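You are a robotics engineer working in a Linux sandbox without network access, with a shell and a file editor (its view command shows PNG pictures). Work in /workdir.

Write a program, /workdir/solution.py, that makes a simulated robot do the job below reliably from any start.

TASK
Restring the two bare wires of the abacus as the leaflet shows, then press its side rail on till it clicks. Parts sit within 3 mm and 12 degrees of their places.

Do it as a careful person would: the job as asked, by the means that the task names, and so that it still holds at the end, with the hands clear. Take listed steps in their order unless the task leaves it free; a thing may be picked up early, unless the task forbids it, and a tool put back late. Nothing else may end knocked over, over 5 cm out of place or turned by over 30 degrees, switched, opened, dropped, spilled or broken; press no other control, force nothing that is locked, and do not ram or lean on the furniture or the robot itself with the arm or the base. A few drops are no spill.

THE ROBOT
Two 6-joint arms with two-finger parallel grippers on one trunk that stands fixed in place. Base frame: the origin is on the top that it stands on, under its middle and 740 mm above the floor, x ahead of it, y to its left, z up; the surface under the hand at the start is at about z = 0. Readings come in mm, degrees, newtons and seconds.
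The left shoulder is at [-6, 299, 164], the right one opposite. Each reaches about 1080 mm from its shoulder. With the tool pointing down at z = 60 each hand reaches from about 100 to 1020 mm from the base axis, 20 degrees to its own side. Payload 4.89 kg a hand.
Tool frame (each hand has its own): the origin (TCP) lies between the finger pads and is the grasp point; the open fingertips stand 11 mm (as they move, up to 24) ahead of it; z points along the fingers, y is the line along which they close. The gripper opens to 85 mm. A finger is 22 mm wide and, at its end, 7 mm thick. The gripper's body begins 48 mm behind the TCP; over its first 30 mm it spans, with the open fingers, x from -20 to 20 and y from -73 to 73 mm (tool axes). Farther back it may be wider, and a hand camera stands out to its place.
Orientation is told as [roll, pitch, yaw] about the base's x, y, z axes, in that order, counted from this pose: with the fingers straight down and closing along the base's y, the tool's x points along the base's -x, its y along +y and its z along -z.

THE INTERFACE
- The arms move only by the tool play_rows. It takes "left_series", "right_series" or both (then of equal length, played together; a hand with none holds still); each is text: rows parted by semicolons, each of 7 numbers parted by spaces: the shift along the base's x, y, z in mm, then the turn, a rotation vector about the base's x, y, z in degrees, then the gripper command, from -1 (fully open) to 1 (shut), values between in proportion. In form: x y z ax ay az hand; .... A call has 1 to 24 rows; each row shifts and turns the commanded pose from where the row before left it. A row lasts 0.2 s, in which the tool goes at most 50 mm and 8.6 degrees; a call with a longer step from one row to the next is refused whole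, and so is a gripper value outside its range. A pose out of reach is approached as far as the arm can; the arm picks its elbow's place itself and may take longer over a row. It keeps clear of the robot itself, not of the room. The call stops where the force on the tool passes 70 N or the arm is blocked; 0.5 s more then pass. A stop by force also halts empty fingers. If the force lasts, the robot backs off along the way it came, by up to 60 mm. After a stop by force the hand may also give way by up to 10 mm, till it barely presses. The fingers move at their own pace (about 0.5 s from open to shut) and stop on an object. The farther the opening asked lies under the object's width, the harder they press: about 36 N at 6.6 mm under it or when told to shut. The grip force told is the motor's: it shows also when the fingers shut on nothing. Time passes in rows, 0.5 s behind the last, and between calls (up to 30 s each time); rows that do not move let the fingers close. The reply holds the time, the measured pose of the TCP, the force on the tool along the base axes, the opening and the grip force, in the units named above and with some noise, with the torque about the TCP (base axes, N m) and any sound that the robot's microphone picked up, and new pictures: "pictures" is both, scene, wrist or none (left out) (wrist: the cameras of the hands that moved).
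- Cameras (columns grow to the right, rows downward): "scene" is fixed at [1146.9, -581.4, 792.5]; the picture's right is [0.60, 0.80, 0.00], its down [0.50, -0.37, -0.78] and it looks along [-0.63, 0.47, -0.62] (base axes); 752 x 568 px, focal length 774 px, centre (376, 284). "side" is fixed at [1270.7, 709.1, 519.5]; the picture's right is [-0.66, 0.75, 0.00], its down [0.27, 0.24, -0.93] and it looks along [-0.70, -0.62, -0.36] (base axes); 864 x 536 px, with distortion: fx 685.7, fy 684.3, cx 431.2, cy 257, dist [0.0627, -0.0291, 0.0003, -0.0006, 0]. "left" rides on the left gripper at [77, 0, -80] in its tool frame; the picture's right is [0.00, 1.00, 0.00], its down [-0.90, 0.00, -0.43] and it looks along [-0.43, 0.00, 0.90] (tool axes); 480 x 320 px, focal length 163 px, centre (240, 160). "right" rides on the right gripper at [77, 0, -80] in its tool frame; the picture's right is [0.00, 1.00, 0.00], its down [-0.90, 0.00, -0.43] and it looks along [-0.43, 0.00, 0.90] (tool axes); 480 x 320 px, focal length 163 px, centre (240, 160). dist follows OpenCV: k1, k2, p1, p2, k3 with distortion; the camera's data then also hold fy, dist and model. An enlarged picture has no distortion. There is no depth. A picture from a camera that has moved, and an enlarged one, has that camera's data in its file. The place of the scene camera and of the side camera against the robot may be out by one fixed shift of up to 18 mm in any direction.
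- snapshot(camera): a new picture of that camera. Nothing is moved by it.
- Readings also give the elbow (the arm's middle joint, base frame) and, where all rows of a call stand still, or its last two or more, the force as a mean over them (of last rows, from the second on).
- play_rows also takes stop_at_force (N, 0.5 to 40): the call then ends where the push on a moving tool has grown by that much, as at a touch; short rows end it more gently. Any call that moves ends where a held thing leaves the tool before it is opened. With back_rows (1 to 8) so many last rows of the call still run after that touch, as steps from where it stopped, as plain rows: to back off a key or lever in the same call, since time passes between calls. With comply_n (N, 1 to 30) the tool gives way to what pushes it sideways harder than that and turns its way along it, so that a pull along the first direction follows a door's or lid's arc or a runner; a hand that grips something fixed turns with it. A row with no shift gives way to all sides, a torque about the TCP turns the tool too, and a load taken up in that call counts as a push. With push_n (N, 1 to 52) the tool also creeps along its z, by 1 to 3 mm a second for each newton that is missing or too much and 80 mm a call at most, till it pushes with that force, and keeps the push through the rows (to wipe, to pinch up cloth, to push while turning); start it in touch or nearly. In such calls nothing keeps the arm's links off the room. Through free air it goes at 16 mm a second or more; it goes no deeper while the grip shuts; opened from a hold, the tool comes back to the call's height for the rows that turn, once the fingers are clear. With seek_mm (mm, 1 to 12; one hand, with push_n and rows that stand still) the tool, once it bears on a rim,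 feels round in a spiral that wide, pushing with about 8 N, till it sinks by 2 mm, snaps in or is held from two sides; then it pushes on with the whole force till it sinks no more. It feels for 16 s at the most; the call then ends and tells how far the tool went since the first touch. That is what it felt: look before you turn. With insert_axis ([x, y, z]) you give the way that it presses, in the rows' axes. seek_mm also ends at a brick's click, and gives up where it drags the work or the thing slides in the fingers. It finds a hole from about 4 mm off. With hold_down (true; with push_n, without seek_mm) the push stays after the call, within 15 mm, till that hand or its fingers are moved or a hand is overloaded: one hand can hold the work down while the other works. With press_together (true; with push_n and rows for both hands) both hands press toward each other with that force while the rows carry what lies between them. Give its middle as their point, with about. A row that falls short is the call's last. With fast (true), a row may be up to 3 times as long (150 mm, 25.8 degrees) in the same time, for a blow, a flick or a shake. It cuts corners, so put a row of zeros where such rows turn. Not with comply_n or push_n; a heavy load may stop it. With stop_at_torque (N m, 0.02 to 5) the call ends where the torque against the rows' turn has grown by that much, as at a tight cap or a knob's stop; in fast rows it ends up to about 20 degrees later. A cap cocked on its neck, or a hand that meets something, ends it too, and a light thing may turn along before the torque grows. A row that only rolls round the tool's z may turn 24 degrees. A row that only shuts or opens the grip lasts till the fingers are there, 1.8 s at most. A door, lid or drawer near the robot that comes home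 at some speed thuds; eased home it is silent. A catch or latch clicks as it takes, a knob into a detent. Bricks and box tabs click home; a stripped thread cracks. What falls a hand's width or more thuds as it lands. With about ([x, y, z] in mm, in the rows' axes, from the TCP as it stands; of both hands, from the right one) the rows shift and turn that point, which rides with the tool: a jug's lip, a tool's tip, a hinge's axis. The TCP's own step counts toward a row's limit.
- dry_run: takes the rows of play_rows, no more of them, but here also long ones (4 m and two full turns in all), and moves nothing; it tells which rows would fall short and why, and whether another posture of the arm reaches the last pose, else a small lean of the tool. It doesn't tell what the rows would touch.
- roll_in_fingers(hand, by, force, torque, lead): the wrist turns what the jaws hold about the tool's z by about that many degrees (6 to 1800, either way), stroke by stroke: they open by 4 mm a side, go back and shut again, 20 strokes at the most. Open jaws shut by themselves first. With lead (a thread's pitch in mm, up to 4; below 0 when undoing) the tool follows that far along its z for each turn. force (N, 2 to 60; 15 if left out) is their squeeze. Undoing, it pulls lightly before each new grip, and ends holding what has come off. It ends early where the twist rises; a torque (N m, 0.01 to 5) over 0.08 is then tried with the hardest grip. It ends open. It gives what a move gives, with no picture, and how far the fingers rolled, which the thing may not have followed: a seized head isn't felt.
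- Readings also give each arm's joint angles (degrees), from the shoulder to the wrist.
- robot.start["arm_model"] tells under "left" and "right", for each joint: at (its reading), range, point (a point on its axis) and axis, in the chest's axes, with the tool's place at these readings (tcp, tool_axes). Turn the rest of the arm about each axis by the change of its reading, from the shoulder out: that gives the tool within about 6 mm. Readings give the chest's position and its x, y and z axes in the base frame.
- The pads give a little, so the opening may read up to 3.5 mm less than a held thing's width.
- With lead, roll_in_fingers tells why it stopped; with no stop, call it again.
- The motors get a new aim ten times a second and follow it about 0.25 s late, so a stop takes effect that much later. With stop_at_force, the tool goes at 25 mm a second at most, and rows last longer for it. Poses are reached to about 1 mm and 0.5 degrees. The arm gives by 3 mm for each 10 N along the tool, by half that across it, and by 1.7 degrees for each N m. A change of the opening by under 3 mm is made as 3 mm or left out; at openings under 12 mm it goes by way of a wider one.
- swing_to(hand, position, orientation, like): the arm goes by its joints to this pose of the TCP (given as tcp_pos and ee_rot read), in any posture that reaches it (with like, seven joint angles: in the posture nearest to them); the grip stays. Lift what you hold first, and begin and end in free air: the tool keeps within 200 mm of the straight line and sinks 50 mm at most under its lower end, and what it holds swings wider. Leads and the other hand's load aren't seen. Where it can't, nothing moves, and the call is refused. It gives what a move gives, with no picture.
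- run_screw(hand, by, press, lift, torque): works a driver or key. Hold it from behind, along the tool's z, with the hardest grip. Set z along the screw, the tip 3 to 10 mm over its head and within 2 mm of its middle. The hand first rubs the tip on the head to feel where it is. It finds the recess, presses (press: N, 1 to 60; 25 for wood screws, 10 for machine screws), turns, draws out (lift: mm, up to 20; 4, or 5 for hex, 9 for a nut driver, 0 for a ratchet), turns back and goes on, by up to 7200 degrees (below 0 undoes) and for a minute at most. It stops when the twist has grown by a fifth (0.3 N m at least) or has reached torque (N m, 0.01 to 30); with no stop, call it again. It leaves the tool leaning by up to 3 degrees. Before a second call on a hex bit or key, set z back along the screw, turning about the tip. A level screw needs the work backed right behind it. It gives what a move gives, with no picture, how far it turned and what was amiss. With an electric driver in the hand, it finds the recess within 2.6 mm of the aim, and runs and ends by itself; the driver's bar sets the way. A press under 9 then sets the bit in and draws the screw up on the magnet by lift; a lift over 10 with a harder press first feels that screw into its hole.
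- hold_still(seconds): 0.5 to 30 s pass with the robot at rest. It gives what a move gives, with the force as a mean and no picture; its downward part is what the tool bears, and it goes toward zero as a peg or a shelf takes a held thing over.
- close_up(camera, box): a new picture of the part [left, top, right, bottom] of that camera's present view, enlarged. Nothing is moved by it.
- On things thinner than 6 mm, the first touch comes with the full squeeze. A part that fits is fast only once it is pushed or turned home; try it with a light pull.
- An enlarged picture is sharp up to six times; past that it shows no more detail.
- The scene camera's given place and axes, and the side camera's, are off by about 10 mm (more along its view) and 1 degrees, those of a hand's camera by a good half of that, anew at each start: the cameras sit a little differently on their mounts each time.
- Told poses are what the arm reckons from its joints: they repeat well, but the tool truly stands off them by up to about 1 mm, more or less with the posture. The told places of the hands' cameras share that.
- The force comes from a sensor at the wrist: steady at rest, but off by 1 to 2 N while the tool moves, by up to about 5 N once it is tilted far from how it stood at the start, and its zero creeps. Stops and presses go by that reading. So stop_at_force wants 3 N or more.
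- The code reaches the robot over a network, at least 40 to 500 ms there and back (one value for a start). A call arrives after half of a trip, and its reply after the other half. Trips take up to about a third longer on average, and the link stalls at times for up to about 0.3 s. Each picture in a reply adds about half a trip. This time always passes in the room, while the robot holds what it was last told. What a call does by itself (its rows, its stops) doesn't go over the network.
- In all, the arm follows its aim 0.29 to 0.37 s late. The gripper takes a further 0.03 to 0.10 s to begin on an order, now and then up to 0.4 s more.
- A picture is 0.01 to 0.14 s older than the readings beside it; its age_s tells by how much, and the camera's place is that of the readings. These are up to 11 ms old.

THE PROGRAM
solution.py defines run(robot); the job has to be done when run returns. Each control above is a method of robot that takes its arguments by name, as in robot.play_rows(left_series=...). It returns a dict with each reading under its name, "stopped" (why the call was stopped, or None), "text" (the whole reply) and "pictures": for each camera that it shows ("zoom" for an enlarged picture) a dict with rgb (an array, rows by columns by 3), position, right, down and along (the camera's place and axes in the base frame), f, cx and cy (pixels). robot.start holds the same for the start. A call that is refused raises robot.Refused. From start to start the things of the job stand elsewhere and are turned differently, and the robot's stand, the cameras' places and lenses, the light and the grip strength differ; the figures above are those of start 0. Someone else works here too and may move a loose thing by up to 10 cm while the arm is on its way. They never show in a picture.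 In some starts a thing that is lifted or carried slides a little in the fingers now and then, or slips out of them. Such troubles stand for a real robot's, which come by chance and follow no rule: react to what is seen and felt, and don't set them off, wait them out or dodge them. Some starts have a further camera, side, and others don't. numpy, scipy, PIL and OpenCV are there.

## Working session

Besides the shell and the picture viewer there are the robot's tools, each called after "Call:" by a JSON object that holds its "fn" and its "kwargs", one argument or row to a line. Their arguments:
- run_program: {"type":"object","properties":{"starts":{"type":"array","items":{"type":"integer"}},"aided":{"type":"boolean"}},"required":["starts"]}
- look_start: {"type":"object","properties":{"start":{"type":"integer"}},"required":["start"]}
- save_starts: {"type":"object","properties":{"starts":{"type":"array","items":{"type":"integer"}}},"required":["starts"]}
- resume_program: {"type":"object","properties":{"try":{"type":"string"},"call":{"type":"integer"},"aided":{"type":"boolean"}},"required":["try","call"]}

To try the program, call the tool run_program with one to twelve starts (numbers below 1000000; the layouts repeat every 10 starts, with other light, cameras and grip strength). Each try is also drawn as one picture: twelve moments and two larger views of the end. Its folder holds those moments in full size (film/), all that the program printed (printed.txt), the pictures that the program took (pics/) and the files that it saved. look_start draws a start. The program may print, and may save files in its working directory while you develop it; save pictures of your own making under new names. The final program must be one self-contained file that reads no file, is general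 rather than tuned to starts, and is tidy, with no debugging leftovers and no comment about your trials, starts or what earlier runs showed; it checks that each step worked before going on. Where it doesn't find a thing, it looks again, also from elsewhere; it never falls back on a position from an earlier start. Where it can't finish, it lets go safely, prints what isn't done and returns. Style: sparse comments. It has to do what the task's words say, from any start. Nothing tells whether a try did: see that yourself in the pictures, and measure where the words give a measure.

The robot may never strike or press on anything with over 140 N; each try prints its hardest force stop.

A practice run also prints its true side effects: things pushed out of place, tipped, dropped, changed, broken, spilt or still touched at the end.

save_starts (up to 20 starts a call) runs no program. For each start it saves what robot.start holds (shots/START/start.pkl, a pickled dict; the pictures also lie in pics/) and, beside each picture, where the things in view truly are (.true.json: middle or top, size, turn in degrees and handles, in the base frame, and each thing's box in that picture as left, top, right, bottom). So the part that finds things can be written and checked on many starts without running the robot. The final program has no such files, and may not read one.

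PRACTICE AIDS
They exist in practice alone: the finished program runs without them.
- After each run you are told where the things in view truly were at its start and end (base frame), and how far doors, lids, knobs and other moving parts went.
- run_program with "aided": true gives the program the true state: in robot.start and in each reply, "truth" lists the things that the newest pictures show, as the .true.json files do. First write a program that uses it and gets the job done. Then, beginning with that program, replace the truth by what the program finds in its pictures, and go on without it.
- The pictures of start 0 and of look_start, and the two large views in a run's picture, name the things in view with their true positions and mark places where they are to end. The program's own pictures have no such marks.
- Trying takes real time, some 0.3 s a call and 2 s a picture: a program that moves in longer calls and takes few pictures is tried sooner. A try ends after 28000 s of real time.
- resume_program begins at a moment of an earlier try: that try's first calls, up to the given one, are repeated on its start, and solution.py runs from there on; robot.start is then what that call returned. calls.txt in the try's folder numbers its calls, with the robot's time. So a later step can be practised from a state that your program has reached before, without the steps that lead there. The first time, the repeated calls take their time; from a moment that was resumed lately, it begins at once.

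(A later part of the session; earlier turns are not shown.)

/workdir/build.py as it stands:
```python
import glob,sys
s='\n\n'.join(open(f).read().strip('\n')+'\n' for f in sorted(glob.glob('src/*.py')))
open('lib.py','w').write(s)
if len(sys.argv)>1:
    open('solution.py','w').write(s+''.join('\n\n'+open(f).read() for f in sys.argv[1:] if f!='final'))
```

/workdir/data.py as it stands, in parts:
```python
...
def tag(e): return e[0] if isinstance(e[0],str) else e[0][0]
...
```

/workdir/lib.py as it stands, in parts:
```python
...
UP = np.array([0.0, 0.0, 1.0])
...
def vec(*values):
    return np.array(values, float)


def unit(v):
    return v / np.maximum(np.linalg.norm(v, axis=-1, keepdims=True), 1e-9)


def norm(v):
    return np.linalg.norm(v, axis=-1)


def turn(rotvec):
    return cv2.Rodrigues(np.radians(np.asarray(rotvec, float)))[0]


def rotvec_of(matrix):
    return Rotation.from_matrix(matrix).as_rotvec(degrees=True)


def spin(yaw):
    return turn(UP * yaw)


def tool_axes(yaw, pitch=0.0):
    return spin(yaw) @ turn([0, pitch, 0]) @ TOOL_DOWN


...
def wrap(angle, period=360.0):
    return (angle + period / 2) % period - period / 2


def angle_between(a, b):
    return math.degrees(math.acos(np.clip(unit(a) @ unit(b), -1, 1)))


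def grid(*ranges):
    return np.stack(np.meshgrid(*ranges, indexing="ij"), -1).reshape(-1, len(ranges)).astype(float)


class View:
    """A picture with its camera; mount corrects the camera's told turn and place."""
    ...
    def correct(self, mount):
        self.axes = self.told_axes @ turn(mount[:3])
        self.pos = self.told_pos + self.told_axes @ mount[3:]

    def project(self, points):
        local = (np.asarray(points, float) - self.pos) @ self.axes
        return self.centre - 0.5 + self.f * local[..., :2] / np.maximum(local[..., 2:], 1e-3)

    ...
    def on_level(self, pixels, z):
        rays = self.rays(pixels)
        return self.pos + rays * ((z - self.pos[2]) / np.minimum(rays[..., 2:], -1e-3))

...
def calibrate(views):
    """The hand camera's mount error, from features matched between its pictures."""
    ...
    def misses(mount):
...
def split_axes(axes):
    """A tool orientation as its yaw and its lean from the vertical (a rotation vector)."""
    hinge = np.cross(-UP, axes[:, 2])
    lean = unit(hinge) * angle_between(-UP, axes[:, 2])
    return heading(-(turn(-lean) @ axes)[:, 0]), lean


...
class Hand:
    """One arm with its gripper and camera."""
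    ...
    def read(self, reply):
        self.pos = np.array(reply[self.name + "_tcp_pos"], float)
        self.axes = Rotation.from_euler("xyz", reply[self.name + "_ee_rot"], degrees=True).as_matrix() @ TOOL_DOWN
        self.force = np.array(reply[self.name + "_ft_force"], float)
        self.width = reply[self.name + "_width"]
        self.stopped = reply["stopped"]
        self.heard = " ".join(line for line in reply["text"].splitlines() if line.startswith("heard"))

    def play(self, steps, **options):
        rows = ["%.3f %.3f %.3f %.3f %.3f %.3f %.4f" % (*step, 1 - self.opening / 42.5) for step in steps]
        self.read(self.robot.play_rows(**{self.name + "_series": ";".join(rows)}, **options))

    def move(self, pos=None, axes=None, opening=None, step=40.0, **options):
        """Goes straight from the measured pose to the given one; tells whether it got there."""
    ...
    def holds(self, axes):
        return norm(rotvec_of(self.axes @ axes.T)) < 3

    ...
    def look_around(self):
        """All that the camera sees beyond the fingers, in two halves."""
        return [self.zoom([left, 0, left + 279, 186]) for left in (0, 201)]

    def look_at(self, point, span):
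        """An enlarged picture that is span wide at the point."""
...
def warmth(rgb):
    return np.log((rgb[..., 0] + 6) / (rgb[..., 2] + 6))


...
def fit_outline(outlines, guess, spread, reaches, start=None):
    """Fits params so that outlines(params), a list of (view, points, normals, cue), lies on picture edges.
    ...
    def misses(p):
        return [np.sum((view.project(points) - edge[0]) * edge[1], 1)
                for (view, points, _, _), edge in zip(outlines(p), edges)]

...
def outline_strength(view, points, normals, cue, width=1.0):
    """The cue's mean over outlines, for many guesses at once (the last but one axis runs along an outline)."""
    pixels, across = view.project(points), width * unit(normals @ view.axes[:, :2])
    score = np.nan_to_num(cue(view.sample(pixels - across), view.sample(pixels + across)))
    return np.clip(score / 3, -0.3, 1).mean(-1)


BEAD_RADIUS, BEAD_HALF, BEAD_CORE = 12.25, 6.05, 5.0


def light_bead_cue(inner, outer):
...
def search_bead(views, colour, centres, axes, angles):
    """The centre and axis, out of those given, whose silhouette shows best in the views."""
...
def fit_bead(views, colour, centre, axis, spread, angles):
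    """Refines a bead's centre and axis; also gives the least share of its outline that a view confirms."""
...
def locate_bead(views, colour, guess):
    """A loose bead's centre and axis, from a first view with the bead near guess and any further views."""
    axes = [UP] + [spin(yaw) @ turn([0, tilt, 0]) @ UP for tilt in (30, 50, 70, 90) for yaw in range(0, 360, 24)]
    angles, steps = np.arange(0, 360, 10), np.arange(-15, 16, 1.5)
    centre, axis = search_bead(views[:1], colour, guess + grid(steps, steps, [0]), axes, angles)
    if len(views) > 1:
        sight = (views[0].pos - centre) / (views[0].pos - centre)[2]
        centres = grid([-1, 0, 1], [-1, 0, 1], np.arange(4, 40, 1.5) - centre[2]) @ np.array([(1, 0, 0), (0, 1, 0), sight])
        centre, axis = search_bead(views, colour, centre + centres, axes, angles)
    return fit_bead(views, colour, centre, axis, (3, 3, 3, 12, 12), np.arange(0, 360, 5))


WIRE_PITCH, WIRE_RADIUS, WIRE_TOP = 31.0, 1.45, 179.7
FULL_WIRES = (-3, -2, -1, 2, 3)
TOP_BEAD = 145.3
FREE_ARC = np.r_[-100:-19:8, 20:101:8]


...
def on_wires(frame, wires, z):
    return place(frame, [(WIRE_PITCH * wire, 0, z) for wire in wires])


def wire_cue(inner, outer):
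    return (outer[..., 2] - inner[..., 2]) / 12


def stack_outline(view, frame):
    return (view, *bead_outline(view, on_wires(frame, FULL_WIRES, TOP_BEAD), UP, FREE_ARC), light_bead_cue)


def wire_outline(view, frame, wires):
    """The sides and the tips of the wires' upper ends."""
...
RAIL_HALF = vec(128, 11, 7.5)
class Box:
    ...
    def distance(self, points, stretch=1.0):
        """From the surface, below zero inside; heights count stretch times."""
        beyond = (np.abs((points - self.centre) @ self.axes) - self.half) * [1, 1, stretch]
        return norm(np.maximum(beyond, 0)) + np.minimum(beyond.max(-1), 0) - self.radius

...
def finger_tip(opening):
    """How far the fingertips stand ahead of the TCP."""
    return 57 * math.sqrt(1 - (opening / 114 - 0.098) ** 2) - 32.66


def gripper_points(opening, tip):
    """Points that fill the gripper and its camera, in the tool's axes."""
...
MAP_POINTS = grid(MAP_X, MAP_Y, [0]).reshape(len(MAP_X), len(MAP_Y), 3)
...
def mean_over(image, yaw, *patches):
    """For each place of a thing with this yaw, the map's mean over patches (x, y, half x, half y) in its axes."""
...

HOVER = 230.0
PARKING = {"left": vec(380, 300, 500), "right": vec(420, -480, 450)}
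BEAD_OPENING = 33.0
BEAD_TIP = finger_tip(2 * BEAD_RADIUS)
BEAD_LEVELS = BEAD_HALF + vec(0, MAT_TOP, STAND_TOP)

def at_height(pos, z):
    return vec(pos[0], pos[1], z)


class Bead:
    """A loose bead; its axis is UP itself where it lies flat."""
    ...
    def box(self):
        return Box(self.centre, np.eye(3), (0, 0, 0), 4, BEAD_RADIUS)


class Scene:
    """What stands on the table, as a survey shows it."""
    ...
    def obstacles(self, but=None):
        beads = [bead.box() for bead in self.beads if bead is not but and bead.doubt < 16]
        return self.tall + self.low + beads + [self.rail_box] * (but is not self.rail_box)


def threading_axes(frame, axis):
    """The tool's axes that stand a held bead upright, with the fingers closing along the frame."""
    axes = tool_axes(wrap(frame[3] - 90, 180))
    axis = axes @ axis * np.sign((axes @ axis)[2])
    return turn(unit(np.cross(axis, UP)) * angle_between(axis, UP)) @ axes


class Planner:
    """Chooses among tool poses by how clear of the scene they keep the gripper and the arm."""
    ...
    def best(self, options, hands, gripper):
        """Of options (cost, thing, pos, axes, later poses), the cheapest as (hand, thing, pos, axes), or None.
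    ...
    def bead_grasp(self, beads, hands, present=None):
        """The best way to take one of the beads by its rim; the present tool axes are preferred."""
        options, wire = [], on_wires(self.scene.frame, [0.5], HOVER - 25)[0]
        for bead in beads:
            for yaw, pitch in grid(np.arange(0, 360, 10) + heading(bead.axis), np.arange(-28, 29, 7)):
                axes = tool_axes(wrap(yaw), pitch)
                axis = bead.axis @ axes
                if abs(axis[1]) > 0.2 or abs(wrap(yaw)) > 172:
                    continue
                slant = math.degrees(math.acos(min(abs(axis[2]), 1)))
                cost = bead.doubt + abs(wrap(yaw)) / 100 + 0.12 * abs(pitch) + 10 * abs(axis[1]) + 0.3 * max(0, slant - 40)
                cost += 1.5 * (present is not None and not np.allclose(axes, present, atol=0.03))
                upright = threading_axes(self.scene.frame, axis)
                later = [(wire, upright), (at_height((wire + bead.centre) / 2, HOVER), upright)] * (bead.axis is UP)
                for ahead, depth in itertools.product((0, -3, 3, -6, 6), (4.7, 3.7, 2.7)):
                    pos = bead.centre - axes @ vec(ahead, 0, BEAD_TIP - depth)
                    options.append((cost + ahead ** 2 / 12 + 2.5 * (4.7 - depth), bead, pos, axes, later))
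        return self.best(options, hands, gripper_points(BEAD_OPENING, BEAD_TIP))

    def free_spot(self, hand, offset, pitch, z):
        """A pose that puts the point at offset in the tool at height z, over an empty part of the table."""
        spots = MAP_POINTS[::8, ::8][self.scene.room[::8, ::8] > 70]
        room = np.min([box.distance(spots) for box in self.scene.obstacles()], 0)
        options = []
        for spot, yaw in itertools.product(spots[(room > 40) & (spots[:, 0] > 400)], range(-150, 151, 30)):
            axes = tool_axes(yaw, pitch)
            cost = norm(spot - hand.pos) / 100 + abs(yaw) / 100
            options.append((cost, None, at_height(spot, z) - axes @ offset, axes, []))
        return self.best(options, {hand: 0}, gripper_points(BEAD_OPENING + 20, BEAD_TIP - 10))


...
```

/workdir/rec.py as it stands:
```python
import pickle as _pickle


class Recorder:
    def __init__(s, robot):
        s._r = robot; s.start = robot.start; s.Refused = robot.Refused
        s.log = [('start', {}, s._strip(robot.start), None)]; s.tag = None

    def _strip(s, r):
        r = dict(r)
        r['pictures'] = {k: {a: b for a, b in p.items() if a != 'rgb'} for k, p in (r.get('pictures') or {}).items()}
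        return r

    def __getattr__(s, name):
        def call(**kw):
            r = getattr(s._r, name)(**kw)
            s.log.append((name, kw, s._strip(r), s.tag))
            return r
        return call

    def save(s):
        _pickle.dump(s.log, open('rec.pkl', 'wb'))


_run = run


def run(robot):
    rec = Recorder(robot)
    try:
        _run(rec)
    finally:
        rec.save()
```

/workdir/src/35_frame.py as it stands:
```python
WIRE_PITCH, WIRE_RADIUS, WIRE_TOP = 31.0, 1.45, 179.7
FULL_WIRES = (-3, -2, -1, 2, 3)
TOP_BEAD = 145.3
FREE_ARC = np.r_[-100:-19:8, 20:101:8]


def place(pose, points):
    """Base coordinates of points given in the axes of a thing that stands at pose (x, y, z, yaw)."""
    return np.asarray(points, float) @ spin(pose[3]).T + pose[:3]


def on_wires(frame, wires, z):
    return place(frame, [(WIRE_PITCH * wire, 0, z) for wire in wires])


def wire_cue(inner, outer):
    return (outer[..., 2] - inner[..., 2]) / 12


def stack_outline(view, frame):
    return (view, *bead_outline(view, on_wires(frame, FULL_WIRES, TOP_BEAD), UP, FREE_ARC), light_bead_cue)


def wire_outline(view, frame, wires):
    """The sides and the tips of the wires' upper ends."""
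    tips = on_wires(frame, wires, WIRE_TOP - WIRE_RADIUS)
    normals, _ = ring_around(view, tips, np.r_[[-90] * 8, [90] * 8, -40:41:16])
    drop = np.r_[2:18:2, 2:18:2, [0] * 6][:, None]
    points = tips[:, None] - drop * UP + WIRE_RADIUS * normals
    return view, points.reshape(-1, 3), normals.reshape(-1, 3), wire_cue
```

```bash
cd /workdir && cat > src/37_rail.py <<'E'
PLATE_HALF, PLATE_AT = vec(11, 10.2), 117.0
RAIL_SEAT = 189.5


def wood_cue(inner, outer):
    return (warmth(inner) - warmth(outer)) / 0.15


def brass_cue(inner, outer):
    step = np.log((inner + 6) / (outer + 6))
    return (1.7 * step[..., 1] - 0.7 * step[..., 2]) / 0.2


def square_to_sight(view, points, edges, outward):
    """The normals of edges as the view sees them, on their outward side."""
    normals = unit(np.cross(points - view.pos, edges))
    return normals * np.sign(np.sum(normals * outward, -1, keepdims=True))


def plate_outline(view, top, axes, end):
    """The edges of the brass plate at one end (-1 or 1) of the rail; top is the middle of the rail's upper face."""
    outward = np.repeat([(1, 0), (-1, 0), (0, 1), (0, -1)], 9, 0)
    edges, face = outward[:, ::-1], axes[:, :2].T
    along = np.tile(np.linspace(-0.8, 0.8, 9), 4)[:, None]
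    points = top + ((outward + along * edges) * PLATE_HALF + [end * PLATE_AT, 0]) @ face
    return view, points, square_to_sight(view, points, edges @ face, outward @ face), brass_cue


def side_outline(view, top, axes):
    """The long edges of the rail's upper face, on the half toward end 1."""
    spots = grid(np.arange(30, 104, 2), [-1, 1], [0])
    points = top + (spots * [1, RAIL_HALF[1] - 1, 0] - UP) @ axes.T
    normals = square_to_sight(view, points, axes[:, 0], spots[:, 1:2] * axes[:, 1])
    return view, points + normals, normals, wood_cue


def fit_rail(outlines, top, axes, spread):
    """Refines the rail's pose; also gives the share of each of outlines(top, axes) that shows."""
    def pose(p):
        return top + axes @ p[:3], axes @ turn(p[3:])

    p, shares = fit_outline(lambda p: outlines(*pose(p)), np.zeros(6), spread, (10, 6, 4, 2, 2))
    return (*pose(p), shares)


def search_plate(views, top, axes, end, shifts):
    """The shift, out of those given, with which the plate shows best in the views, and how well."""
    score = 0
    for view in views:
        _, points, normals, cue = plate_outline(view, top, axes, end)
        score = score + outline_strength(view, points + shifts[:, None], normals, cue, 3.5)
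    return shifts[score.argmax()], score.max()


def locate_rail(views, top, axes):
    """The lying rail's pose from views[end], which show each end from two places."""
    steps = np.arange(-15, 16, 1.5)
    shifts = grid(steps, steps, np.arange(12, 60, 2) - top[2])
    first, last = (top + end * PLATE_AT * axes[:, 0] + search_plate(views[end], top, axes, end, shifts)[0] for end in (-1, 1))
    length = unit(last - first)
    across = unit(np.cross(UP, length))
    level = np.column_stack([length, across, np.cross(length, across)])
    fits = [fit_rail(lambda *pose: [plate_outline(view, *pose, end) for end in views for view in views[end]],
                     (first + last) / 2, level @ turn([roll, 0, 0]), (3, 3, 3, 15, 3, 3)) for roll in (0, -25, 25)]
    return max(fits, key=lambda fit: fit[2].mean())


def locate_held_rail(view, top, axes, pivot):
    """The held rail's pose, from a view of its end 1; it may have slid, or turned about the pivot."""
    shifts = grid(np.arange(-18, 18.1, 0.7), [-0.7, 0, 0.7], [-3, 0, 3]) @ axes.T
    guesses = []
    for pitch in range(-12, 13, 3):
        turned = turn(pitch * axes[:, 1])
        moved = pivot + turned @ (top - pivot)
        shift, score = search_plate([view], moved, turned @ axes, 1, shifts)
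        guesses.append((score - abs(pitch) / 100, moved + shift, turned @ axes))
    _, top, axes = max(guesses, key=lambda guess: guess[0])
    return fit_rail(lambda *pose: [plate_outline(view, *pose, 1), side_outline(view, *pose)], top, axes, (3, 2, 4, 1.5, 4, 1))
E
python3 - <<'E'
s=open('src/50_plan.py').read()
s=s.replace("HOVER = 230.0\n","HOVER, RAIL_HOVER = 230.0, 290.0\n").replace("BEAD_OPENING = 33.0\nBEAD_TIP = finger_tip(2 * BEAD_RADIUS)\n","BEAD_OPENING, RAIL_OPENING = 33.0, 31.0\nTIP = finger_tip(23)\n").replace("BEAD_TIP","TIP")
a=s.index('    def free_spot')
s=s[:a]+'''    def rail_grasp(self, top, axes, hands, present=None):
        """The best way to take the rail by its sides, so that the camera sees one of its plates."""
        options, seat = [], place(self.scene.frame, (0, 0, HOVER - 25))
        roll = math.degrees(math.asin(axes[2, 1]))
        for end, offset, depth, slack in itertools.product((-1, 1), (25, 40, 55, 70), (12, 10, 8, 6.5), (0, 0.15, 0.3)):
            tool = axes @ turn([-slack * roll, 0, 0]) * [end, -end, -1]
            pos = top + axes @ vec(end * offset, 0, -depth) - TIP * tool[:, 2]
            yaw = split_axes(tool)[0]
            cost = offset / 25 + 0.8 * (12 - depth) + abs(slack * roll) + abs(yaw) / 100
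            cost += 1.5 * (present is not None and not np.allclose(tool, present, atol=0.3))
            if abs(yaw) < 172:
                options.append((cost, self.scene.rail_box, pos, tool, [(seat, tool_axes(math.copysign(90, yaw)))]))
        return self.best(options, hands, gripper_points(RAIL_OPENING, TIP))

    def free_spot(self, hand, centre, lean, half):
        """A pose that sets a held thing down on an empty part of the table.

        The thing has these half sizes and lies at centre in the tool, whose axes are lean at yaw zero.
        """
        room = np.min([box.distance(MAP_POINTS) for box in self.scene.obstacles()] + [self.scene.room - 40], 0)
        empty, options = np.float32((room > 12) & (MAP_POINTS[..., 0] > 380)), []
        for yaw in range(-150, 151, 30):
            axes, fits = spin(yaw) @ lean, mean_over(empty, yaw, (0, 0, half[0] + 12, half[1] + 12)) > 0.999
            for spot in MAP_POINTS[::8, ::8][fits[::8, ::8]]:
                options.append((norm(spot - hand.pos) / 100 + abs(yaw) / 100, None, spot + half[2] * UP - axes @ centre, axes, []))
        return self.best(options, {hand: 0}, gripper_points(BEAD_OPENING + 10, TIP - 10))
'''
open('src/50_plan.py','w').write(s)
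E
cat > src/60_job.py <<'E'
PATTERN = {0: ["light"] * 4 + ["dark"] * 2 + ["light"] * 4, 1: ["light", "dark", "dark", "light"]}
SURVEY = ((530, 60, 0, 0), (430, 60, -25, 25), (430, 260, 20, 25), (530, 270, 0, 0))
GAUGE = ((0, 0, 290, 0, 0), (10, 10, 240, 70, 0), (10, -10, 240, -70, 0), (-10, 0, 240, 0, -20), (0, 0, 230, 0, 0))


class Setback(Exception):
    """A step did not work out; the job looks at the table anew and tries again."""


class Load:
    """A held thing: its half sizes, and its centre and axes in the tool's axes."""

    def __init__(self, half, centre, axes):
        self.half, self.centre, self.axes = half, centre, axes


class Job:
    def __init__(self, robot):
        self.robot = robot
        self.hands = [Hand(robot, name) for name in ("left", "right")]
        self.hand = self.hands[0]
        self.scene = self.planner = self.load = None
        self.frames = {}
        self.calibrated = set()
        self.misses = []
        self.surveys = 0
        self.clicked = False

    # Moving

    def go(self, pos, axes=None, opening=None):
        arrived = self.hand.move(pos, axes, opening)
        self.check_load()
        if not arrived:
            raise Setback("the arm did not get there (%s)" % self.hand.stopped)

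    def check_load(self):
        if self.load and self.hand.width < self.hand.opening + 1.5:
            self.load = None
            raise Setback("a part slipped out of the fingers")

    def hover_height(self):
        return RAIL_HOVER if self.load and self.load.half is RAIL_HALF else HOVER

    def rise(self):
        if self.hand.pos[2] < self.hover_height() - 5:
            self.hand.move(at_height(self.hand.pos, self.hover_height()))

    def approach(self, pos, axes, opening=None):
        """Comes down on the pose from above, unless the hand is over it already."""
        hand = self.hand
        if norm((pos - hand.pos)[:2]) > 12 or not hand.holds(axes):
            self.rise()
            self.go(at_height(pos, max(self.hover_height(), pos[2])), axes, opening)
        if norm(pos - hand.pos) > 2:
            self.go(pos, axes, opening)

    def settle(self, point, target, axes=None):
        """Brings a point that rides with the tool to the target, as closely as the arm can."""
        hand = self.hand
        for _ in range(6):
            self.go(target - (hand.axes if axes is None else axes) @ point, axes)
            twist = 0 if axes is None else rotvec_of(hand.axes @ axes.T)[2]
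            if norm((target - hand.pos - hand.axes @ point) * [0.7, 1, 0.2]) < 0.35 and abs(twist) < 0.15:
                break

    def park(self):
        self.rise()
        self.go(PARKING[self.hand.name], tool_axes(0))

    def use(self, hand):
        if hand is not self.hand:
            self.park()
            self.hand = hand

    def hand_costs(self):
        return {hand: 0.0 if hand is self.hand else 0.6 for hand in self.hands}

    def grip(self, pos, width):
        """Lowers the open fingers to pos and shuts them on a thing of this width."""
        hand = self.hand
        if not hand.move(pos, step=3, stop_at_force=4):
            if hand.pos[2] > pos[2] + 3:
                raise Setback("a finger met something")
            hand.move(hand.pos + 1.2 * UP)
        hand.move(opening=width - 9)
        print("  grip", (hand.pos - pos).round(1), hand.width, hand.force)  # DEBUG
        if not width - 3.5 < hand.width < width + 4:
            hand.move(opening=width + 9)
            raise Setback("the grip missed")

    def set_down(self):
        """Lays what the hand holds flat on an empty part of the table; gives its place."""
        hand, load = self.hand, self.load
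        self.robot.tag = "lay"
        up = load.axes[:, 2] * -np.sign(load.axes[2, 2])
        lean = tool_axes(0, np.clip(math.degrees(math.atan2(-up[0], -up[2])), -35, 35))
        choice = self.planner.free_spot(hand, load.centre, lean, load.half)
        if choice:
            self.approach(choice[2] + 18 * UP, choice[3])
        hand.move(at_height(hand.pos, load.half[2] - (hand.axes @ load.centre)[2] - 1), step=1.5, stop_at_force=3)
        print("  lay", (hand.axes @ up).round(2), (hand.pos + hand.axes @ load.centre).round(1))  # DEBUG
        hand.move(hand.pos + UP)
        self.let_go(BEAD_OPENING + 6)
        place = hand.pos + hand.axes @ load.centre
        self.rise()
        return place

    def let_go(self, opening):
        self.hand.move(opening=opening)
        self.load = None

    # Looking

    def survey(self):
        self.robot.tag = "survey"
        views, shift = [], vec(-15, -20, 10) * (self.surveys % 3)
        self.surveys += 1
        for hand in sorted(self.hands, key=lambda hand: hand is not self.hand):
            self.use(hand)
            self.rise()
            side, own = np.sign(hand.base[1]), []
            for x, y, yaw, pitch in SURVEY:
                self.go((vec(x, y, 330) + shift) * [1, side, 1], tool_axes(side * yaw, pitch), 85)
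                own += hand.look_around()
            if hand not in self.calibrated:
                hand.mount, matches = calibrate(own)
                if matches > 100:
                    self.calibrated.add(hand)
            views += own
        scene = Scene(views)
        print("survey", scene.frame, round(scene.frame_score, 2), scene.rail, round(scene.rail_score, 2), [(b.colour[0], *b.centre[:2].astype(int).tolist(), round(float(b.doubt))) for b in scene.beads if b.doubt < 20])  # DEBUG
        if scene.frame_score < 0.3:
            raise Setback("the abacus is not to be seen")
        for bead in scene.beads:
            bead.doubt += sum(15 for spot in self.misses if norm((spot - bead.centre)[:2]) < 15)
        self.scene, self.planner = scene, Planner(scene, self.hands)
        self.frames = {hand: frame for hand, frame in self.frames.items() if norm(frame - scene.frame) < 8}

    def gauge_frame(self):
        """The frame's pose as the present hand reckons it; measuring it also refines that hand's camera mount."""
        hand, frame, views = self.hand, self.scene.frame, []
        if hand in self.frames:
            return self.frames[hand]
        self.robot.tag = "gauge"
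        self.rise()
        middle, yaw = on_wires(frame, [0.5], 0)[0], facing(frame)
        for *offset, turned, pitch in GAUGE:
            self.go(middle + spin(yaw) @ offset, tool_axes(yaw + turned, pitch))
            views.append(hand.look_at(at_height(middle, 160), 160))

        def outlines(p):
            for view in views:
                view.correct(p[:6])
            return [stack_outline(view, p[6:]) for view in views]

        p, shares = fit_outline(outlines, [*hand.mount, *frame], [0.3] * 3 + [1.5] * 3 + [5, 5, 2, 3], (14, 8, 4, 2, 2))
        print("gauge", hand.name, (p[:6] - hand.mount).round(2), p[6:].round(2), shares.round(2))  # DEBUG
        if shares.mean() < 0.5:
            raise Setback("the abacus is not where it was")
        hand.mount, self.frames[hand] = p[:6], p[6:]
        self.robot.log.append(("note", {"hand": hand.name, "mount": p[:6], "frame": p[6:]}, {"pictures": {}}, "note"))  # DEBUG
        return self.frames[hand]

    def sight_frame(self, point, span, wires):
        """Updates the frame's pose from a picture of the stacks and of these wires' tips."""
        frame, view = self.frames[self.hand], self.hand.look_at(point, span)
        frame, shares = fit_outline(lambda p: [stack_outline(view, p), wire_outline(view, p, wires)],
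                                    frame, (2, 2, 0.05, 0.2), (8, 4, 2, 2))
        print("  wires", (frame - self.frames[self.hand]).round(2), shares.round(2))  # DEBUG
        if shares[0] < 0.35:
            del self.frames[self.hand]
            raise Setback("the abacus is not where it was")
        self.frames[self.hand] = frame
        return frame

    # Beads

    def sight_bead(self, bead, views):
        """Takes a further picture of the bead and updates its pose; tells whether it is there."""
        views.append(self.hand.look_at(bead.centre, 80))
        centre, axis, share = locate_bead(views, bead.colour, bead.centre)
        print("  sight", bead.colour, centre.round(1), "tilt %.0f share %.2f" % (angle_between(axis * np.sign(axis[2]), UP), share))  # DEBUG
        level = BEAD_LEVELS[np.abs(BEAD_LEVELS - centre[2]).argmin()]
        if abs(axis[2]) > 0.9 and (len(views) == 1 or abs(level - centre[2]) < 3.5):
            centre = views[-1].on_level(views[-1].project(centre), level)
            centre, axis = fit_bead(views[-1:], bead.colour, centre, UP, (2, 2, 0.1, 1, 1), ALL_ROUND)[0], UP
        bead.centre, bead.axis = centre, axis
        return share > 0.4

    def reach_bead(self, bead, pos, axes):
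        """Looks at the bead from high and from low above it; gives the pose to grip it in, or None."""
        views = []
        for above in (HOVER - pos[2], 45):
            self.approach(pos + above * UP, axes, BEAD_OPENING)
            choice = self.sight_bead(bead, views) and self.planner.bead_grasp([bead], {self.hand: 0}, axes)
            if not choice:
                return None
            pos, axes = choice[2:]
        return pos, axes

    def pick_bead(self, colour):
        """Takes the handiest bead of this colour; tells whether it lay flat."""
        while True:
            choice = self.planner.bead_grasp([b for b in self.scene.beads if b.colour == colour], self.hand_costs())
            if choice is None:
                raise Setback("no %s bead is within reach" % colour)
            hand, bead = choice[:2]
            self.use(hand)
            self.gauge_frame()
            self.robot.tag = "pick"
            self.scene.beads.remove(bead)
            self.misses.append(bead.centre)
            pose = self.reach_bead(*choice[1:])
            if pose:
                break
            if bead.doubt < 5:
                raise Setback("a bead is not where it was")
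        pos, axes = pose
        print("  plan", hand.name, round(split_axes(axes)[0]), split_axes(axes)[1].round(), ((bead.centre - pos) @ axes).round(1))  # DEBUG
        self.approach(pos + 45 * UP, axes)
        self.grip(pos, 2 * BEAD_RADIUS)
        self.misses.pop()
        self.load = Load(vec(BEAD_RADIUS, BEAD_RADIUS, BEAD_HALF), (bead.centre - hand.pos) @ hand.axes * [1, 0, 1],
                         hand.axes.T @ upright(bead.axis).T)
        self.rise()
        return bead.axis is UP

    def sight_held_bead(self, colour):
        hand, load = self.hand, self.load
        guess = hand.pos + hand.axes @ load.centre
        view = hand.look_at(guess, 60)
        shifts = grid(np.arange(-9, 9.1, 0.6), [-0.6, 0, 0.6], [0]) @ hand.axes.T
        found = search_bead([view], colour, guess + shifts, [hand.axes @ load.axes[:, 2]], HELD_ARC)
        found, tilted, share = fit_bead([view], colour, *found, (2, 2, 0.5, 2, 2), HELD_ARC)
        print("  held", ((found - guess) @ hand.axes).round(2), (tilted @ hand.axes - load.axes[:, 2]).round(2), round(share, 2), hand.width)  # DEBUG
        if share < 0.4:
            raise Setback("the bead does not show in the fingers")
        load.centre = (found - hand.pos) @ hand.axes

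    def thread(self, colour, wire):
        """Lowers the held bead over the wire's tip and lets it slide down."""
        hand, load, frame = self.hand, self.load, self.frames[self.hand]
        self.robot.tag = "thread"
        axes = threading_axes(frame, load.axes[:, 2])
        side = np.sign((hand.pos - frame[:3]) @ spin(frame[3])[:, 1])
        self.go(place(frame, (WIRE_PITCH * wire, 70 * side, HOVER)), axes)
        for nudge in (0, 0, 1.5, -1.5):
            self.go(on_wires(frame, [wire], WIRE_TOP + 24)[0] - axes @ load.centre)
            frame = self.sight_frame(on_wires(frame, [wire], WIRE_TOP - 8)[0], 130, range(wire - 1, wire + 2))
            self.sight_held_bead(colour)
            self.settle(load.centre, place(frame, (WIRE_PITCH * wire, nudge, WIRE_TOP + 10)))
            start = hand.pos  # DEBUG
            print("  settled", (hand.pos + hand.axes @ load.centre - place(frame, (WIRE_PITCH * wire, nudge, WIRE_TOP + 10))).round(2))  # DEBUG
            through = hand.move(hand.pos - 20 * UP, step=1.25, stop_at_force=6)
            print("  insert", through, (hand.pos - start).round(2), hand.force, hand.width)  # DEBUG
            self.check_load()
            if through:
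                return self.let_go(BEAD_OPENING - 1)
            self.go(hand.pos + 12 * UP)
        raise Setback("a bead did not go over its wire")

    def string_bead(self, wire, level):
        colour = PATTERN[wire][level]
        for _ in range(3):
            if self.pick_bead(colour):
                return self.thread(colour, wire)
            self.scene.beads.append(Bead(colour, at_height(self.set_down(), BEAD_HALF), 0))
        raise Setback("a bead does not lie flat")

    def bead_is_strung(self, wire, level):
        frame = self.gauge_frame()
        self.robot.tag = "count"
        self.rise()
        centre, yaw = on_wires(frame, [wire], FIRST_BEAD + BEAD_PITCH * level)[0], facing(frame)
        self.go(at_height(centre, HOVER - 10) - spin(yaw) @ vec(80, 0, 0), tool_axes(yaw, -15), 50)
        view = self.hand.look_at(centre, 140)
        share = fit_bead([view], PATTERN[wire][level], centre, UP, (0.5, 0.7, 1, 1, 1), UPPER_ARC)[2]
        print("  count", round(share, 2))  # DEBUG
        return share > 0.45

    # Rail

    def pick_rail(self):
        if self.scene.rail_score < 0.45:
            raise Setback("the rail is not to be seen")
        top, axes = at_height(self.scene.rail, 28), spin(self.scene.rail[3])
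        choice = self.planner.rail_grasp(top, axes, self.hand_costs())
        if choice is None:
            raise Setback("the rail is out of reach")
        hand, _, _, tool = choice
        self.use(hand)
        self.gauge_frame()
        self.robot.tag = "rail"
        views = {-1: [], 1: []}
        inward = axes[:, 1] * np.sign(axes[:, 1] @ (hand.base - top))
        for aside in (90, -10):
            self.approach(at_height(top + aside * inward - 35 * tool[:, 0], HOVER + 20), tool, 85)
            for end in views:
                views[end].append(hand.look_at(top + end * PLATE_AT * axes[:, 0], 120))
        top, axes, shares = locate_rail(views, top, axes)
        print("  rail", top.round(1), Rotation.from_matrix(axes).as_euler("xyz", degrees=True).round(1), shares.round(2))  # DEBUG
        choice = shares.mean() > 0.5 and self.planner.rail_grasp(top, axes, {hand: 0}, tool)
        if not choice:
            raise Setback("the rail is not where it was")
        pos, tool = choice[2:]
        end = np.sign(tool[:, 0] @ axes[:, 0])
        axes = axes * [end, end, 1]
        print("  plan", hand.name, round(split_axes(tool)[0]), split_axes(tool)[1].round(), ((top - pos) @ tool).round(1))  # DEBUG
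        self.approach(pos + 35 * UP, tool, RAIL_OPENING)
        view = hand.look_at(top + PLATE_AT * axes[:, 0], 80)
        share = fit_rail(lambda *pose: [plate_outline(view, *pose, 1)], top, axes, (2, 2, 1, 1, 0.3, 0.3))[2][0]
        print("  close", share)  # DEBUG
        if share < 0.4:
            raise Setback("the rail is not where it was")
        self.grip(pos, 2 * RAIL_HALF[1])
        self.load = Load(RAIL_HALF, (top - RAIL_HALF[2] * axes[:, 2] - hand.pos) @ hand.axes * [1, 0, 1], hand.axes.T @ axes)
        self.rise()

    def sight_held_rail(self):
        hand, load = self.hand, self.load
        axes = hand.axes @ load.axes
        top = hand.pos + hand.axes @ load.centre + RAIL_HALF[2] * axes[:, 2]
        view = hand.look_at(top + 92 * axes[:, 0], 115)
        top, axes, shares = locate_held_rail(view, top, axes, hand.pos + 18 * hand.axes[:, 2])
        print("  held", ((top - RAIL_HALF[2] * axes[:, 2] - hand.pos) @ hand.axes - load.centre).round(2), rotvec_of(load.axes.T @ hand.axes.T @ axes).round(2), shares.round(2), hand.width)  # DEBUG
        if shares[0] < 0.45:
            raise Setback("the rail does not show in the fingers")
        load.centre, load.axes = (top - RAIL_HALF[2] * axes[:, 2] - hand.pos) @ hand.axes, hand.axes.T @ axes

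    def lay_rail_on(self):
        """Carries the rail over the frame and lowers it over the pegs."""
        self.pick_rail()
        hand, load, frame = self.hand, self.load, self.frames[self.hand]
        self.robot.tag = "seat"
        way = -np.sign(wrap(split_axes(hand.axes)[0] - facing(frame)))
        seat = RAIL_SEAT - RAIL_HALF[2]

        def level():
            return spin(facing(frame) + 90 * way) @ load.axes.T

        side = np.sign((hand.pos - frame[:3]) @ spin(frame[3])[:, 1])
        self.approach(place(frame, (0, 45 * side, seat + 30)) - level() @ load.centre, level())
        frame = self.sight_frame(place(frame, (0, 0, 160)) + 45 * level()[:, 0], 170, range(-3, 4))
        for nudge in (0, 0, 1.5, -1.5):
            self.go(place(frame, (0, 0, seat + 22)) - level() @ load.centre, level())
            self.sight_held_rail()
            self.settle(load.centre, place(frame, (nudge, 0, seat + 13)), level())
            print("  settled", (hand.pos + hand.axes @ load.centre - place(frame, (nudge, 0, seat + 13))).round(2), rotvec_of(hand.axes @ level().T).round(2))  # DEBUG
            hand.move(hand.pos - 14 * UP, step=1, stop_at_force=7)
            self.listen()
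            self.check_load()
            gap = (hand.pos + hand.axes @ load.centre - frame[:3])[2] - seat
            print("  lowered", round(gap, 1), hand.force, hand.heard)  # DEBUG
            if gap < 4 or self.clicked:
                return self.let_go(RAIL_OPENING + 9)
            self.go(hand.pos + 12 * UP)
        raise Setback("the rail did not go over its pegs")

    def rail_is_on(self):
        frame = self.gauge_frame()
        self.robot.tag = "railcheck"
        top, axes = place(frame, (0, 0, RAIL_SEAT)), spin(frame[3])
        self.rise()
        self.go(at_height(top, 270) - spin(facing(frame)) @ vec(20, 0, 0), tool_axes(facing(frame)))
        views = {end: self.hand.look_at(top + end * PLATE_AT * axes[:, 0], 110) for end in (-1, 1)}
        found, _, shares = fit_rail(lambda *pose: [plate_outline(views[end], *pose, end) for end in views],
                                    top, axes, (2, 2, 2, 1, 0.5, 0.3))
        print("  rail on", (found - top).round(2), shares.round(2))  # DEBUG
        return shares.min() > 0.5 and norm(found - top) < 3.5

    def listen(self):
        self.clicked |= any(sound in self.hand.heard for sound in ("snap", "click"))

    def press_rail(self):
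        """Presses on the rail with the shut fingers, harder and harder till it clicks."""
        hand, frame = self.hand, self.gauge_frame()
        self.robot.tag = "press"
        for along in (0, -100, 100):
            if self.clicked:
                break
            spot = place(frame, (along, 0, RAIL_SEAT + finger_tip(0)))
            self.approach(spot + 12 * UP, tool_axes(facing(frame)), 0)
            hand.move(spot - 4 * UP, step=1, stop_at_force=4)
            print("  touch", (hand.pos - spot).round(1), hand.force, hand.heard)  # DEBUG
            if not hand.stopped:
                raise Setback("the rail is not under the fingers")
            self.listen()
            for force in (12, 22, 32, 42, 52):
                if not self.clicked:
                    hand.play([np.zeros(6)] * 7, push_n=force)
                    print("  push", force, (hand.pos - spot).round(1), hand.force, hand.heard)  # DEBUG
                    self.listen()
            self.rise()

    def rail_is_home(self):
        return self.clicked and self.rail_is_on()

    # The whole job

    def persist(self, step, check, *arguments):
        """Does the step till the check confirms it, looking the table over anew after each setback."""
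        fresh = self.scene is not None
        for attempt in range(6):
            try:
                if self.load:
                    self.set_down()
                if not fresh:
                    self.survey()
                if attempt and check(*arguments):
                    return True
                step(*arguments)
                if check(*arguments):
                    return True
                print("Trying again: the step does not show as done")
            except (Setback, self.robot.Refused) as setback:
                print("Trying again:", setback)
            fresh = False
        return False

    def steps(self):
        for wire, colours in PATTERN.items():
            for level, colour in enumerate(colours):
                name = "%s bead %d of bare wire %d" % (colour, level + 1, wire + 1)
                yield name, self.string_bead, self.bead_is_strung, wire, level
        yield "laying the rail on", self.lay_rail_on, self.rail_is_on
        yield "pressing the rail home", self.press_rail, self.rail_is_home


def run(robot):
    job = Job(robot)
    left = list(job.steps())
    try:
        job.use(job.hands[1])
        if RESUME: left = left[RESUME:]  # DEBUG
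        while left and (print("STEP", left[0][0]) or job.persist(*left[0][1:])):  # DEBUG
            left.pop(0)
        if job.load:
            job.set_down()
        job.park()
    except (Setback, robot.Refused) as setback:
        print("Stopped:", setback)
    print("Not done: " + "; ".join(step[0] for step in left) if left else "The abacus is strung and its rail is on.")


RESUME = 0  # DEBUG
E
python3 - <<'E'
s=open('src/35_frame.py').read()
s=s.replace('''TOP_BEAD = 145.3
FREE_ARC = np.r_[-100:-19:8, 20:101:8]
''','''FIRST_BEAD, BEAD_PITCH, TOP_BEAD = 36.7, 11.9, 145.3
UPPER_ARC = np.r_[-92:-19:6, 20:93:6]
''').replace("FREE_ARC","UPPER_ARC")
s=s.replace('''def wire_cue''','''def facing(frame):
    """The tool's yaw with which the fingers close along the frame and the camera is on the robot's side."""
    return wrap(frame[3] - 90, 180)


def wire_cue''')
open('src/35_frame.py','w').write(s)
s=open('src/30_beads.py').read()
s=s.replace("12.25, 6.05, 5.0\n","12.25, 6.05, 5.0\nALL_ROUND, HELD_ARC = np.arange(0, 360, 5), np.r_[-48:49:3, 132:229:3]\n").replace("(3, 3, 3, 12, 12), np.arange(0, 360, 5))","(3, 3, 3, 12, 12), ALL_ROUND)")
open('src/30_beads.py','w').write(s)
s=open('src/10_geom.py').read()
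s=s.replace('''def grid(''','''def upright(axis):
    """The least turn that makes the axis vertical."""
    axis = axis if axis[2] >= 0 else -axis
    return turn(unit(np.cross(axis, UP)) * angle_between(axis, UP))


def grid(''')
open('src/10_geom.py','w').write(s)
s=open('src/50_plan.py').read()
s=s.replace('''    axes = tool_axes(wrap(frame[3] - 90, 180))
    axis = axes @ axis * np.sign((axes @ axis)[2])
    return turn(unit(np.cross(axis, UP)) * angle_between(axis, UP)) @ axes
''','''    axes = tool_axes(facing(frame))
    return upright(axes @ axis) @ axes
''').replace("upright = threading_axes","threading = threading_axes").replace("later = [(wire, upright), (at_height((wire + bead.centre) / 2, HOVER), upright)]","later = [(wire, threading), (at_height((wire + bead.centre) / 2, HOVER), threading)]")
open('src/50_plan.py','w').write(s)
open('resume.py','w').write("RESUME = 14\n")
E
cat > t_rail.py <<'E'
from data import *
from lib import *
import lib,time,sys
M=pickle.load(open('mounts.pkl','rb'))
ims=[];rng=np.random.default_rng(0)
for s in range(20,30):
    L=[e for e in load(s) if tag(e)=='railend']; t=L[0][0][1]
    c=np.array(t['centre']); A=spin(t['yaw'])
    S={-1:[],1:[]}
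    for e in L:
        v=View(e[2],M[s,e[1]]); S[min((-1,1),key=lambda k:norm(v.project(c+k*115*A[:,0])-[240,160]))].append(v)
    t0=time.time()
    top,ax,sh=locate_rail(S,at_height(c+rng.normal(0,3,3),28),spin(t['yaw']+rng.normal(0,1.5)))
    print(s,top-7.5*ax[:,2]-c,Rotation.from_matrix(ax).as_euler('xyz',degrees=True),t['yaw'],t['tilt'],sh,'%.1f'%(time.time()-t0))
E
python3 build.py rec.py resume.py; python3 t_rail.py; tail -3 runs/011_start0/calls.txt
```

```text
20 [ 0.32  0.2  -1.19] [  0.24  -0.1  180.  ] 180.0 0 [1.   0.61 0.78 0.61] 0.2
21 [-0.7  -1.09  0.26] [ -6.93   4.15 125.88] 126.0 8 [1.   1.   0.75 0.75] 0.2
22 [ 0.59 -0.39  0.04] [ -1.42  -0.04 179.97] -180.0 0 [0.97 0.78 1.   0.47] 0.2
23 [ 0.82  0.18 -0.18] [ 27.58  -0.57 163.2 ] 163.0 28 [0.75 0.83 0.91 1.  ] 0.2
24 [ 0.39 -1.24  0.29] [  3.77   3.49 137.59] 138.0 5 [0.89 1.   1.   0.78] 0.2
25 [ 0.06 -0.91  0.09] [ 0.63 -0.28 84.46] 84.0 0 [1. 1. 1. 1.] 0.2
26 [1.96 1.02 1.4 ] [ 1.58  3.45 88.9 ] 89.0 3 [1.   0.97 1.   1.  ] 0.2
27 [-0.84  0.73  0.17] [  -1.05   -3.11 -162.83] -163.0 3 [0.86 0.56 1.   1.  ] 0.2
28 [1.03 0.41 0.06] [   0.3     0.09 -177.01] -177.0 0 [1. 1. 1. 1.] 0.2
29 [-0.44  0.75  1.23] [ -12.75   -3.8  -108.96] -109.0 12 [1. 1. 1. 1.] 0.2
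393 590.3 s close_up
394 591.3 s play_rows
395 593.9 s play_rows
```

```bash
cd /workdir && sed -i 's/way = -np.sign(wrap(split_axes(hand.axes)\[0\] - facing(frame)))/way = math.copysign(1, wrap(facing(frame) - split_axes(hand.axes)[0]))/' src/60_job.py && python3 build.py rec.py resume.py
```

```text
(no output)
```

Call:
{"fn": "resume_program", "kwargs": {
  "try": "011_start0",
  "call": 395
}}

```text
start 0: the program ran to its end; ended at 948 s after 235 calls; force stops 0; side effects: none; picture: runs/012_start0/film.png
truly, at the start (base frame, mm): light abacus bead middle [493.0, -136.0, 16.0], turned 90.0 degrees; light abacus bead middle [559.0, -138.0, 16.0], turned 90.0 degrees; light abacus bead middle [466.0, 360.0, 16.0], turned 53.0 degrees; light abacus bead middle [657.0, -265.0, 16.0], turned 150.0 degrees; dark abacus bead middle [494.0, -251.0, 16.0], turned 90.0 degrees; dark abacus bead middle [553.0, 284.0, 16.0], turned 90.0 degrees; light abacus bead middle [557.0, -194.0, 16.0], turned 90.0 degrees; light abacus bead middle [599.0, 11.0, 6.0], turned -5.0 degrees; light abacus bead middle [532.0, 240.0, 6.0], turned 113.0 degrees; light abacus bead middle [494.0, -194.0, 16.0], turned 90.0 degrees; light abacus bead middle [601.0, -228.0, 16.0], turned -33.0 degrees; dark abacus bead middle [589.0, 343.0, 16.0], turned 90.0 degrees; dark abacus bead middle [556.0, -253.0, 16.0], turned 90.0 degrees; light abacus bead middle [442.0, 312.0, 16.0], turned -67.0 degrees; abacus side rail middle [525.0, 419.0, 26.0], turned -180.0 degrees; open abacus frame middle [505.0, 80.0, 100.0], turned 90.0 degrees
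truly, at the end (base frame, mm): light abacus bead middle [506.0, 80.0, 60.0], turned 73.0 degrees; light abacus bead middle [506.0, 80.0, 72.0], turned 93.0 degrees; light abacus bead middle [505.0, 80.0, 48.0], turned 80.0 degrees; light abacus bead middle [504.0, 110.0, 36.0], turned 158.0 degrees; dark abacus bead middle [504.0, 111.0, 48.0], turned 91.0 degrees; dark abacus bead middle [505.0, 80.0, 95.0], turned 90.0 degrees; light abacus bead middle [506.0, 80.0, 119.0], turned 88.0 degrees; light abacus bead middle [505.0, 80.0, 131.0], turned -65.0 degrees; light abacus bead middle [505.0, 111.0, 72.0], turned -157.0 degrees; light abacus bead middle [504.0, 80.0, 107.0], turned 91.0 degrees; light abacus bead middle [505.0, 80.0, 143.0], turned -23.0 degrees; dark abacus bead middle [505.0, 80.0, 84.0], turned 89.0 degrees; dark abacus bead middle [504.0, 111.0, 60.0], turned 91.0 degrees; light abacus bead middle [505.0, 80.0, 36.0], turned -67.0 degrees; abacus side rail middle [517.0, 383.0, 18.0], turned -179.0 degrees; noodle machine crank middle [276.0, -644.0, 187.0], turned to 0.0 degrees (shut 0.0, open 360.0)
truly, parts that move: noodle machine crank turns from 0 (shut) to 360 (open) degrees: 0 at the start, 0 to 0 on the way, 0 at the end
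STEP laying the rail on
survey [508.  82.   0.  90.] 0.52 [528. 422.   0.   0.] 0.85 [('d', 462, -534, 0), ('d', 338, -540, 1), ('d', 370, -538, 10), ('d', 306, -538, 11), ('d', 480, 228, 19)]
gauge left [ 0.12  0.09  0.03 -0.57 -0.1   0.24] [ 5.0614e+02  7.9610e+01 -3.4000e-01  9.0080e+01] [0.99 0.94 0.82 0.99 1.  ]
  rail [525.8 419.4  34. ] [-1.3  0.3  0. ] [1. 1. 1. 1.]
  plan left 0 [-1.  0.  0.] [-25.  -0.  12.]
  close 0.9166666666666666
  grip [-0.5 -0.1  0.7] 22.0 [-0.6  0.7 -0.6]
Trying again: a part slipped out of the fingers
survey [506.  80.   0.  90.] 0.48 [518. 386.   0.   0.] 0.88 [('d', 358, -536, 0), ('d', 326, -538, 0), ('d', 296, -538, 0), ('d', 478, 226, 13), ('d', 458, -536, 18)]
gauge right [ 0.15  0.09 -0.12 -0.56  0.42  0.27] [5.0521e+02 7.9690e+01 4.0000e-01 9.0240e+01] [1.   0.85 0.84 0.97 1.  ]
  rail on [-0.8   0.09 -0.83] [0.22 0.22]
  rail [518.  384.5  25.1] [1.2 0.2 0.6] [0.33 0.31 0.42 0.17]
Trying again: the rail is not where it was
survey [506.  80.   0.  90.] 0.46 [518.  386.    0.    0.6] 0.88 [('d', 326, -534, 0), ('d', 294, -536, 2), ('d', 346, -536, 7), ('d', 264, -536, 9), ('d', 484, 226, 14)]
  rail on [-0.28  0.24 -0.79] [0.25 0.19]
  rail [517.6 384.4  24.2] [-1.2  0.1  0.6] [0.33 0.33 0.28 0.17]
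Trying again: the rail is not where it was
survey [508.  80.   0.  90.] 0.51 [518.  384.    0.    0.6] 0.88 [('d', 462, -534, 3), ('d', 370, -540, 4), ('d', 338, -538, 5), ('d', 310, -538, 10), ('d', 480, 226, 13), ('d', 434, 408, 19)]
  rail on [-0.88  0.29 -0.54] [0.22 0.19]
  rail [517.4 384.6  23.4] [ 9.  -0.1  0.6] [0.31 0.42 0.25 0.17]
Trying again: the rail is not where it was
survey [506.  80.   0.  90.] 0.47 [518. 386.   0.   0.] 0.88 [('d', 358, -536, 0), ('d', 328, -538, 0), ('d', 302, -538, 3), ('d', 480, 226, 13), ('d', 458, -536, 17)]
  rail on [-0.02  0.24 -0.72] [0.22 0.19]
  rail [517.9 384.4  25.1] [1.7 0.2 0.6] [0.31 0.33 0.28 0.17]
Trying again: the rail is not where it was
survey [506.  80.   0.  90.] 0.46 [518.  386.    0.    0.6] 0.88 [('d', 324, -534, 0), ('d', 296, -534, 0), ('d', 348, -534, 0), ('d', 264, -536, 8), ('d', 484, 226, 15)]
  rail on [-0.87  0.19 -0.72] [0.25 0.22]
  rail [517.1 385.1  21.2] [20.7  0.1  0.6] [0.31 0.33 0.31 0.22]
Trying again: the rail is not where it was
Not done: laying the rail on; pressing the rail home
```

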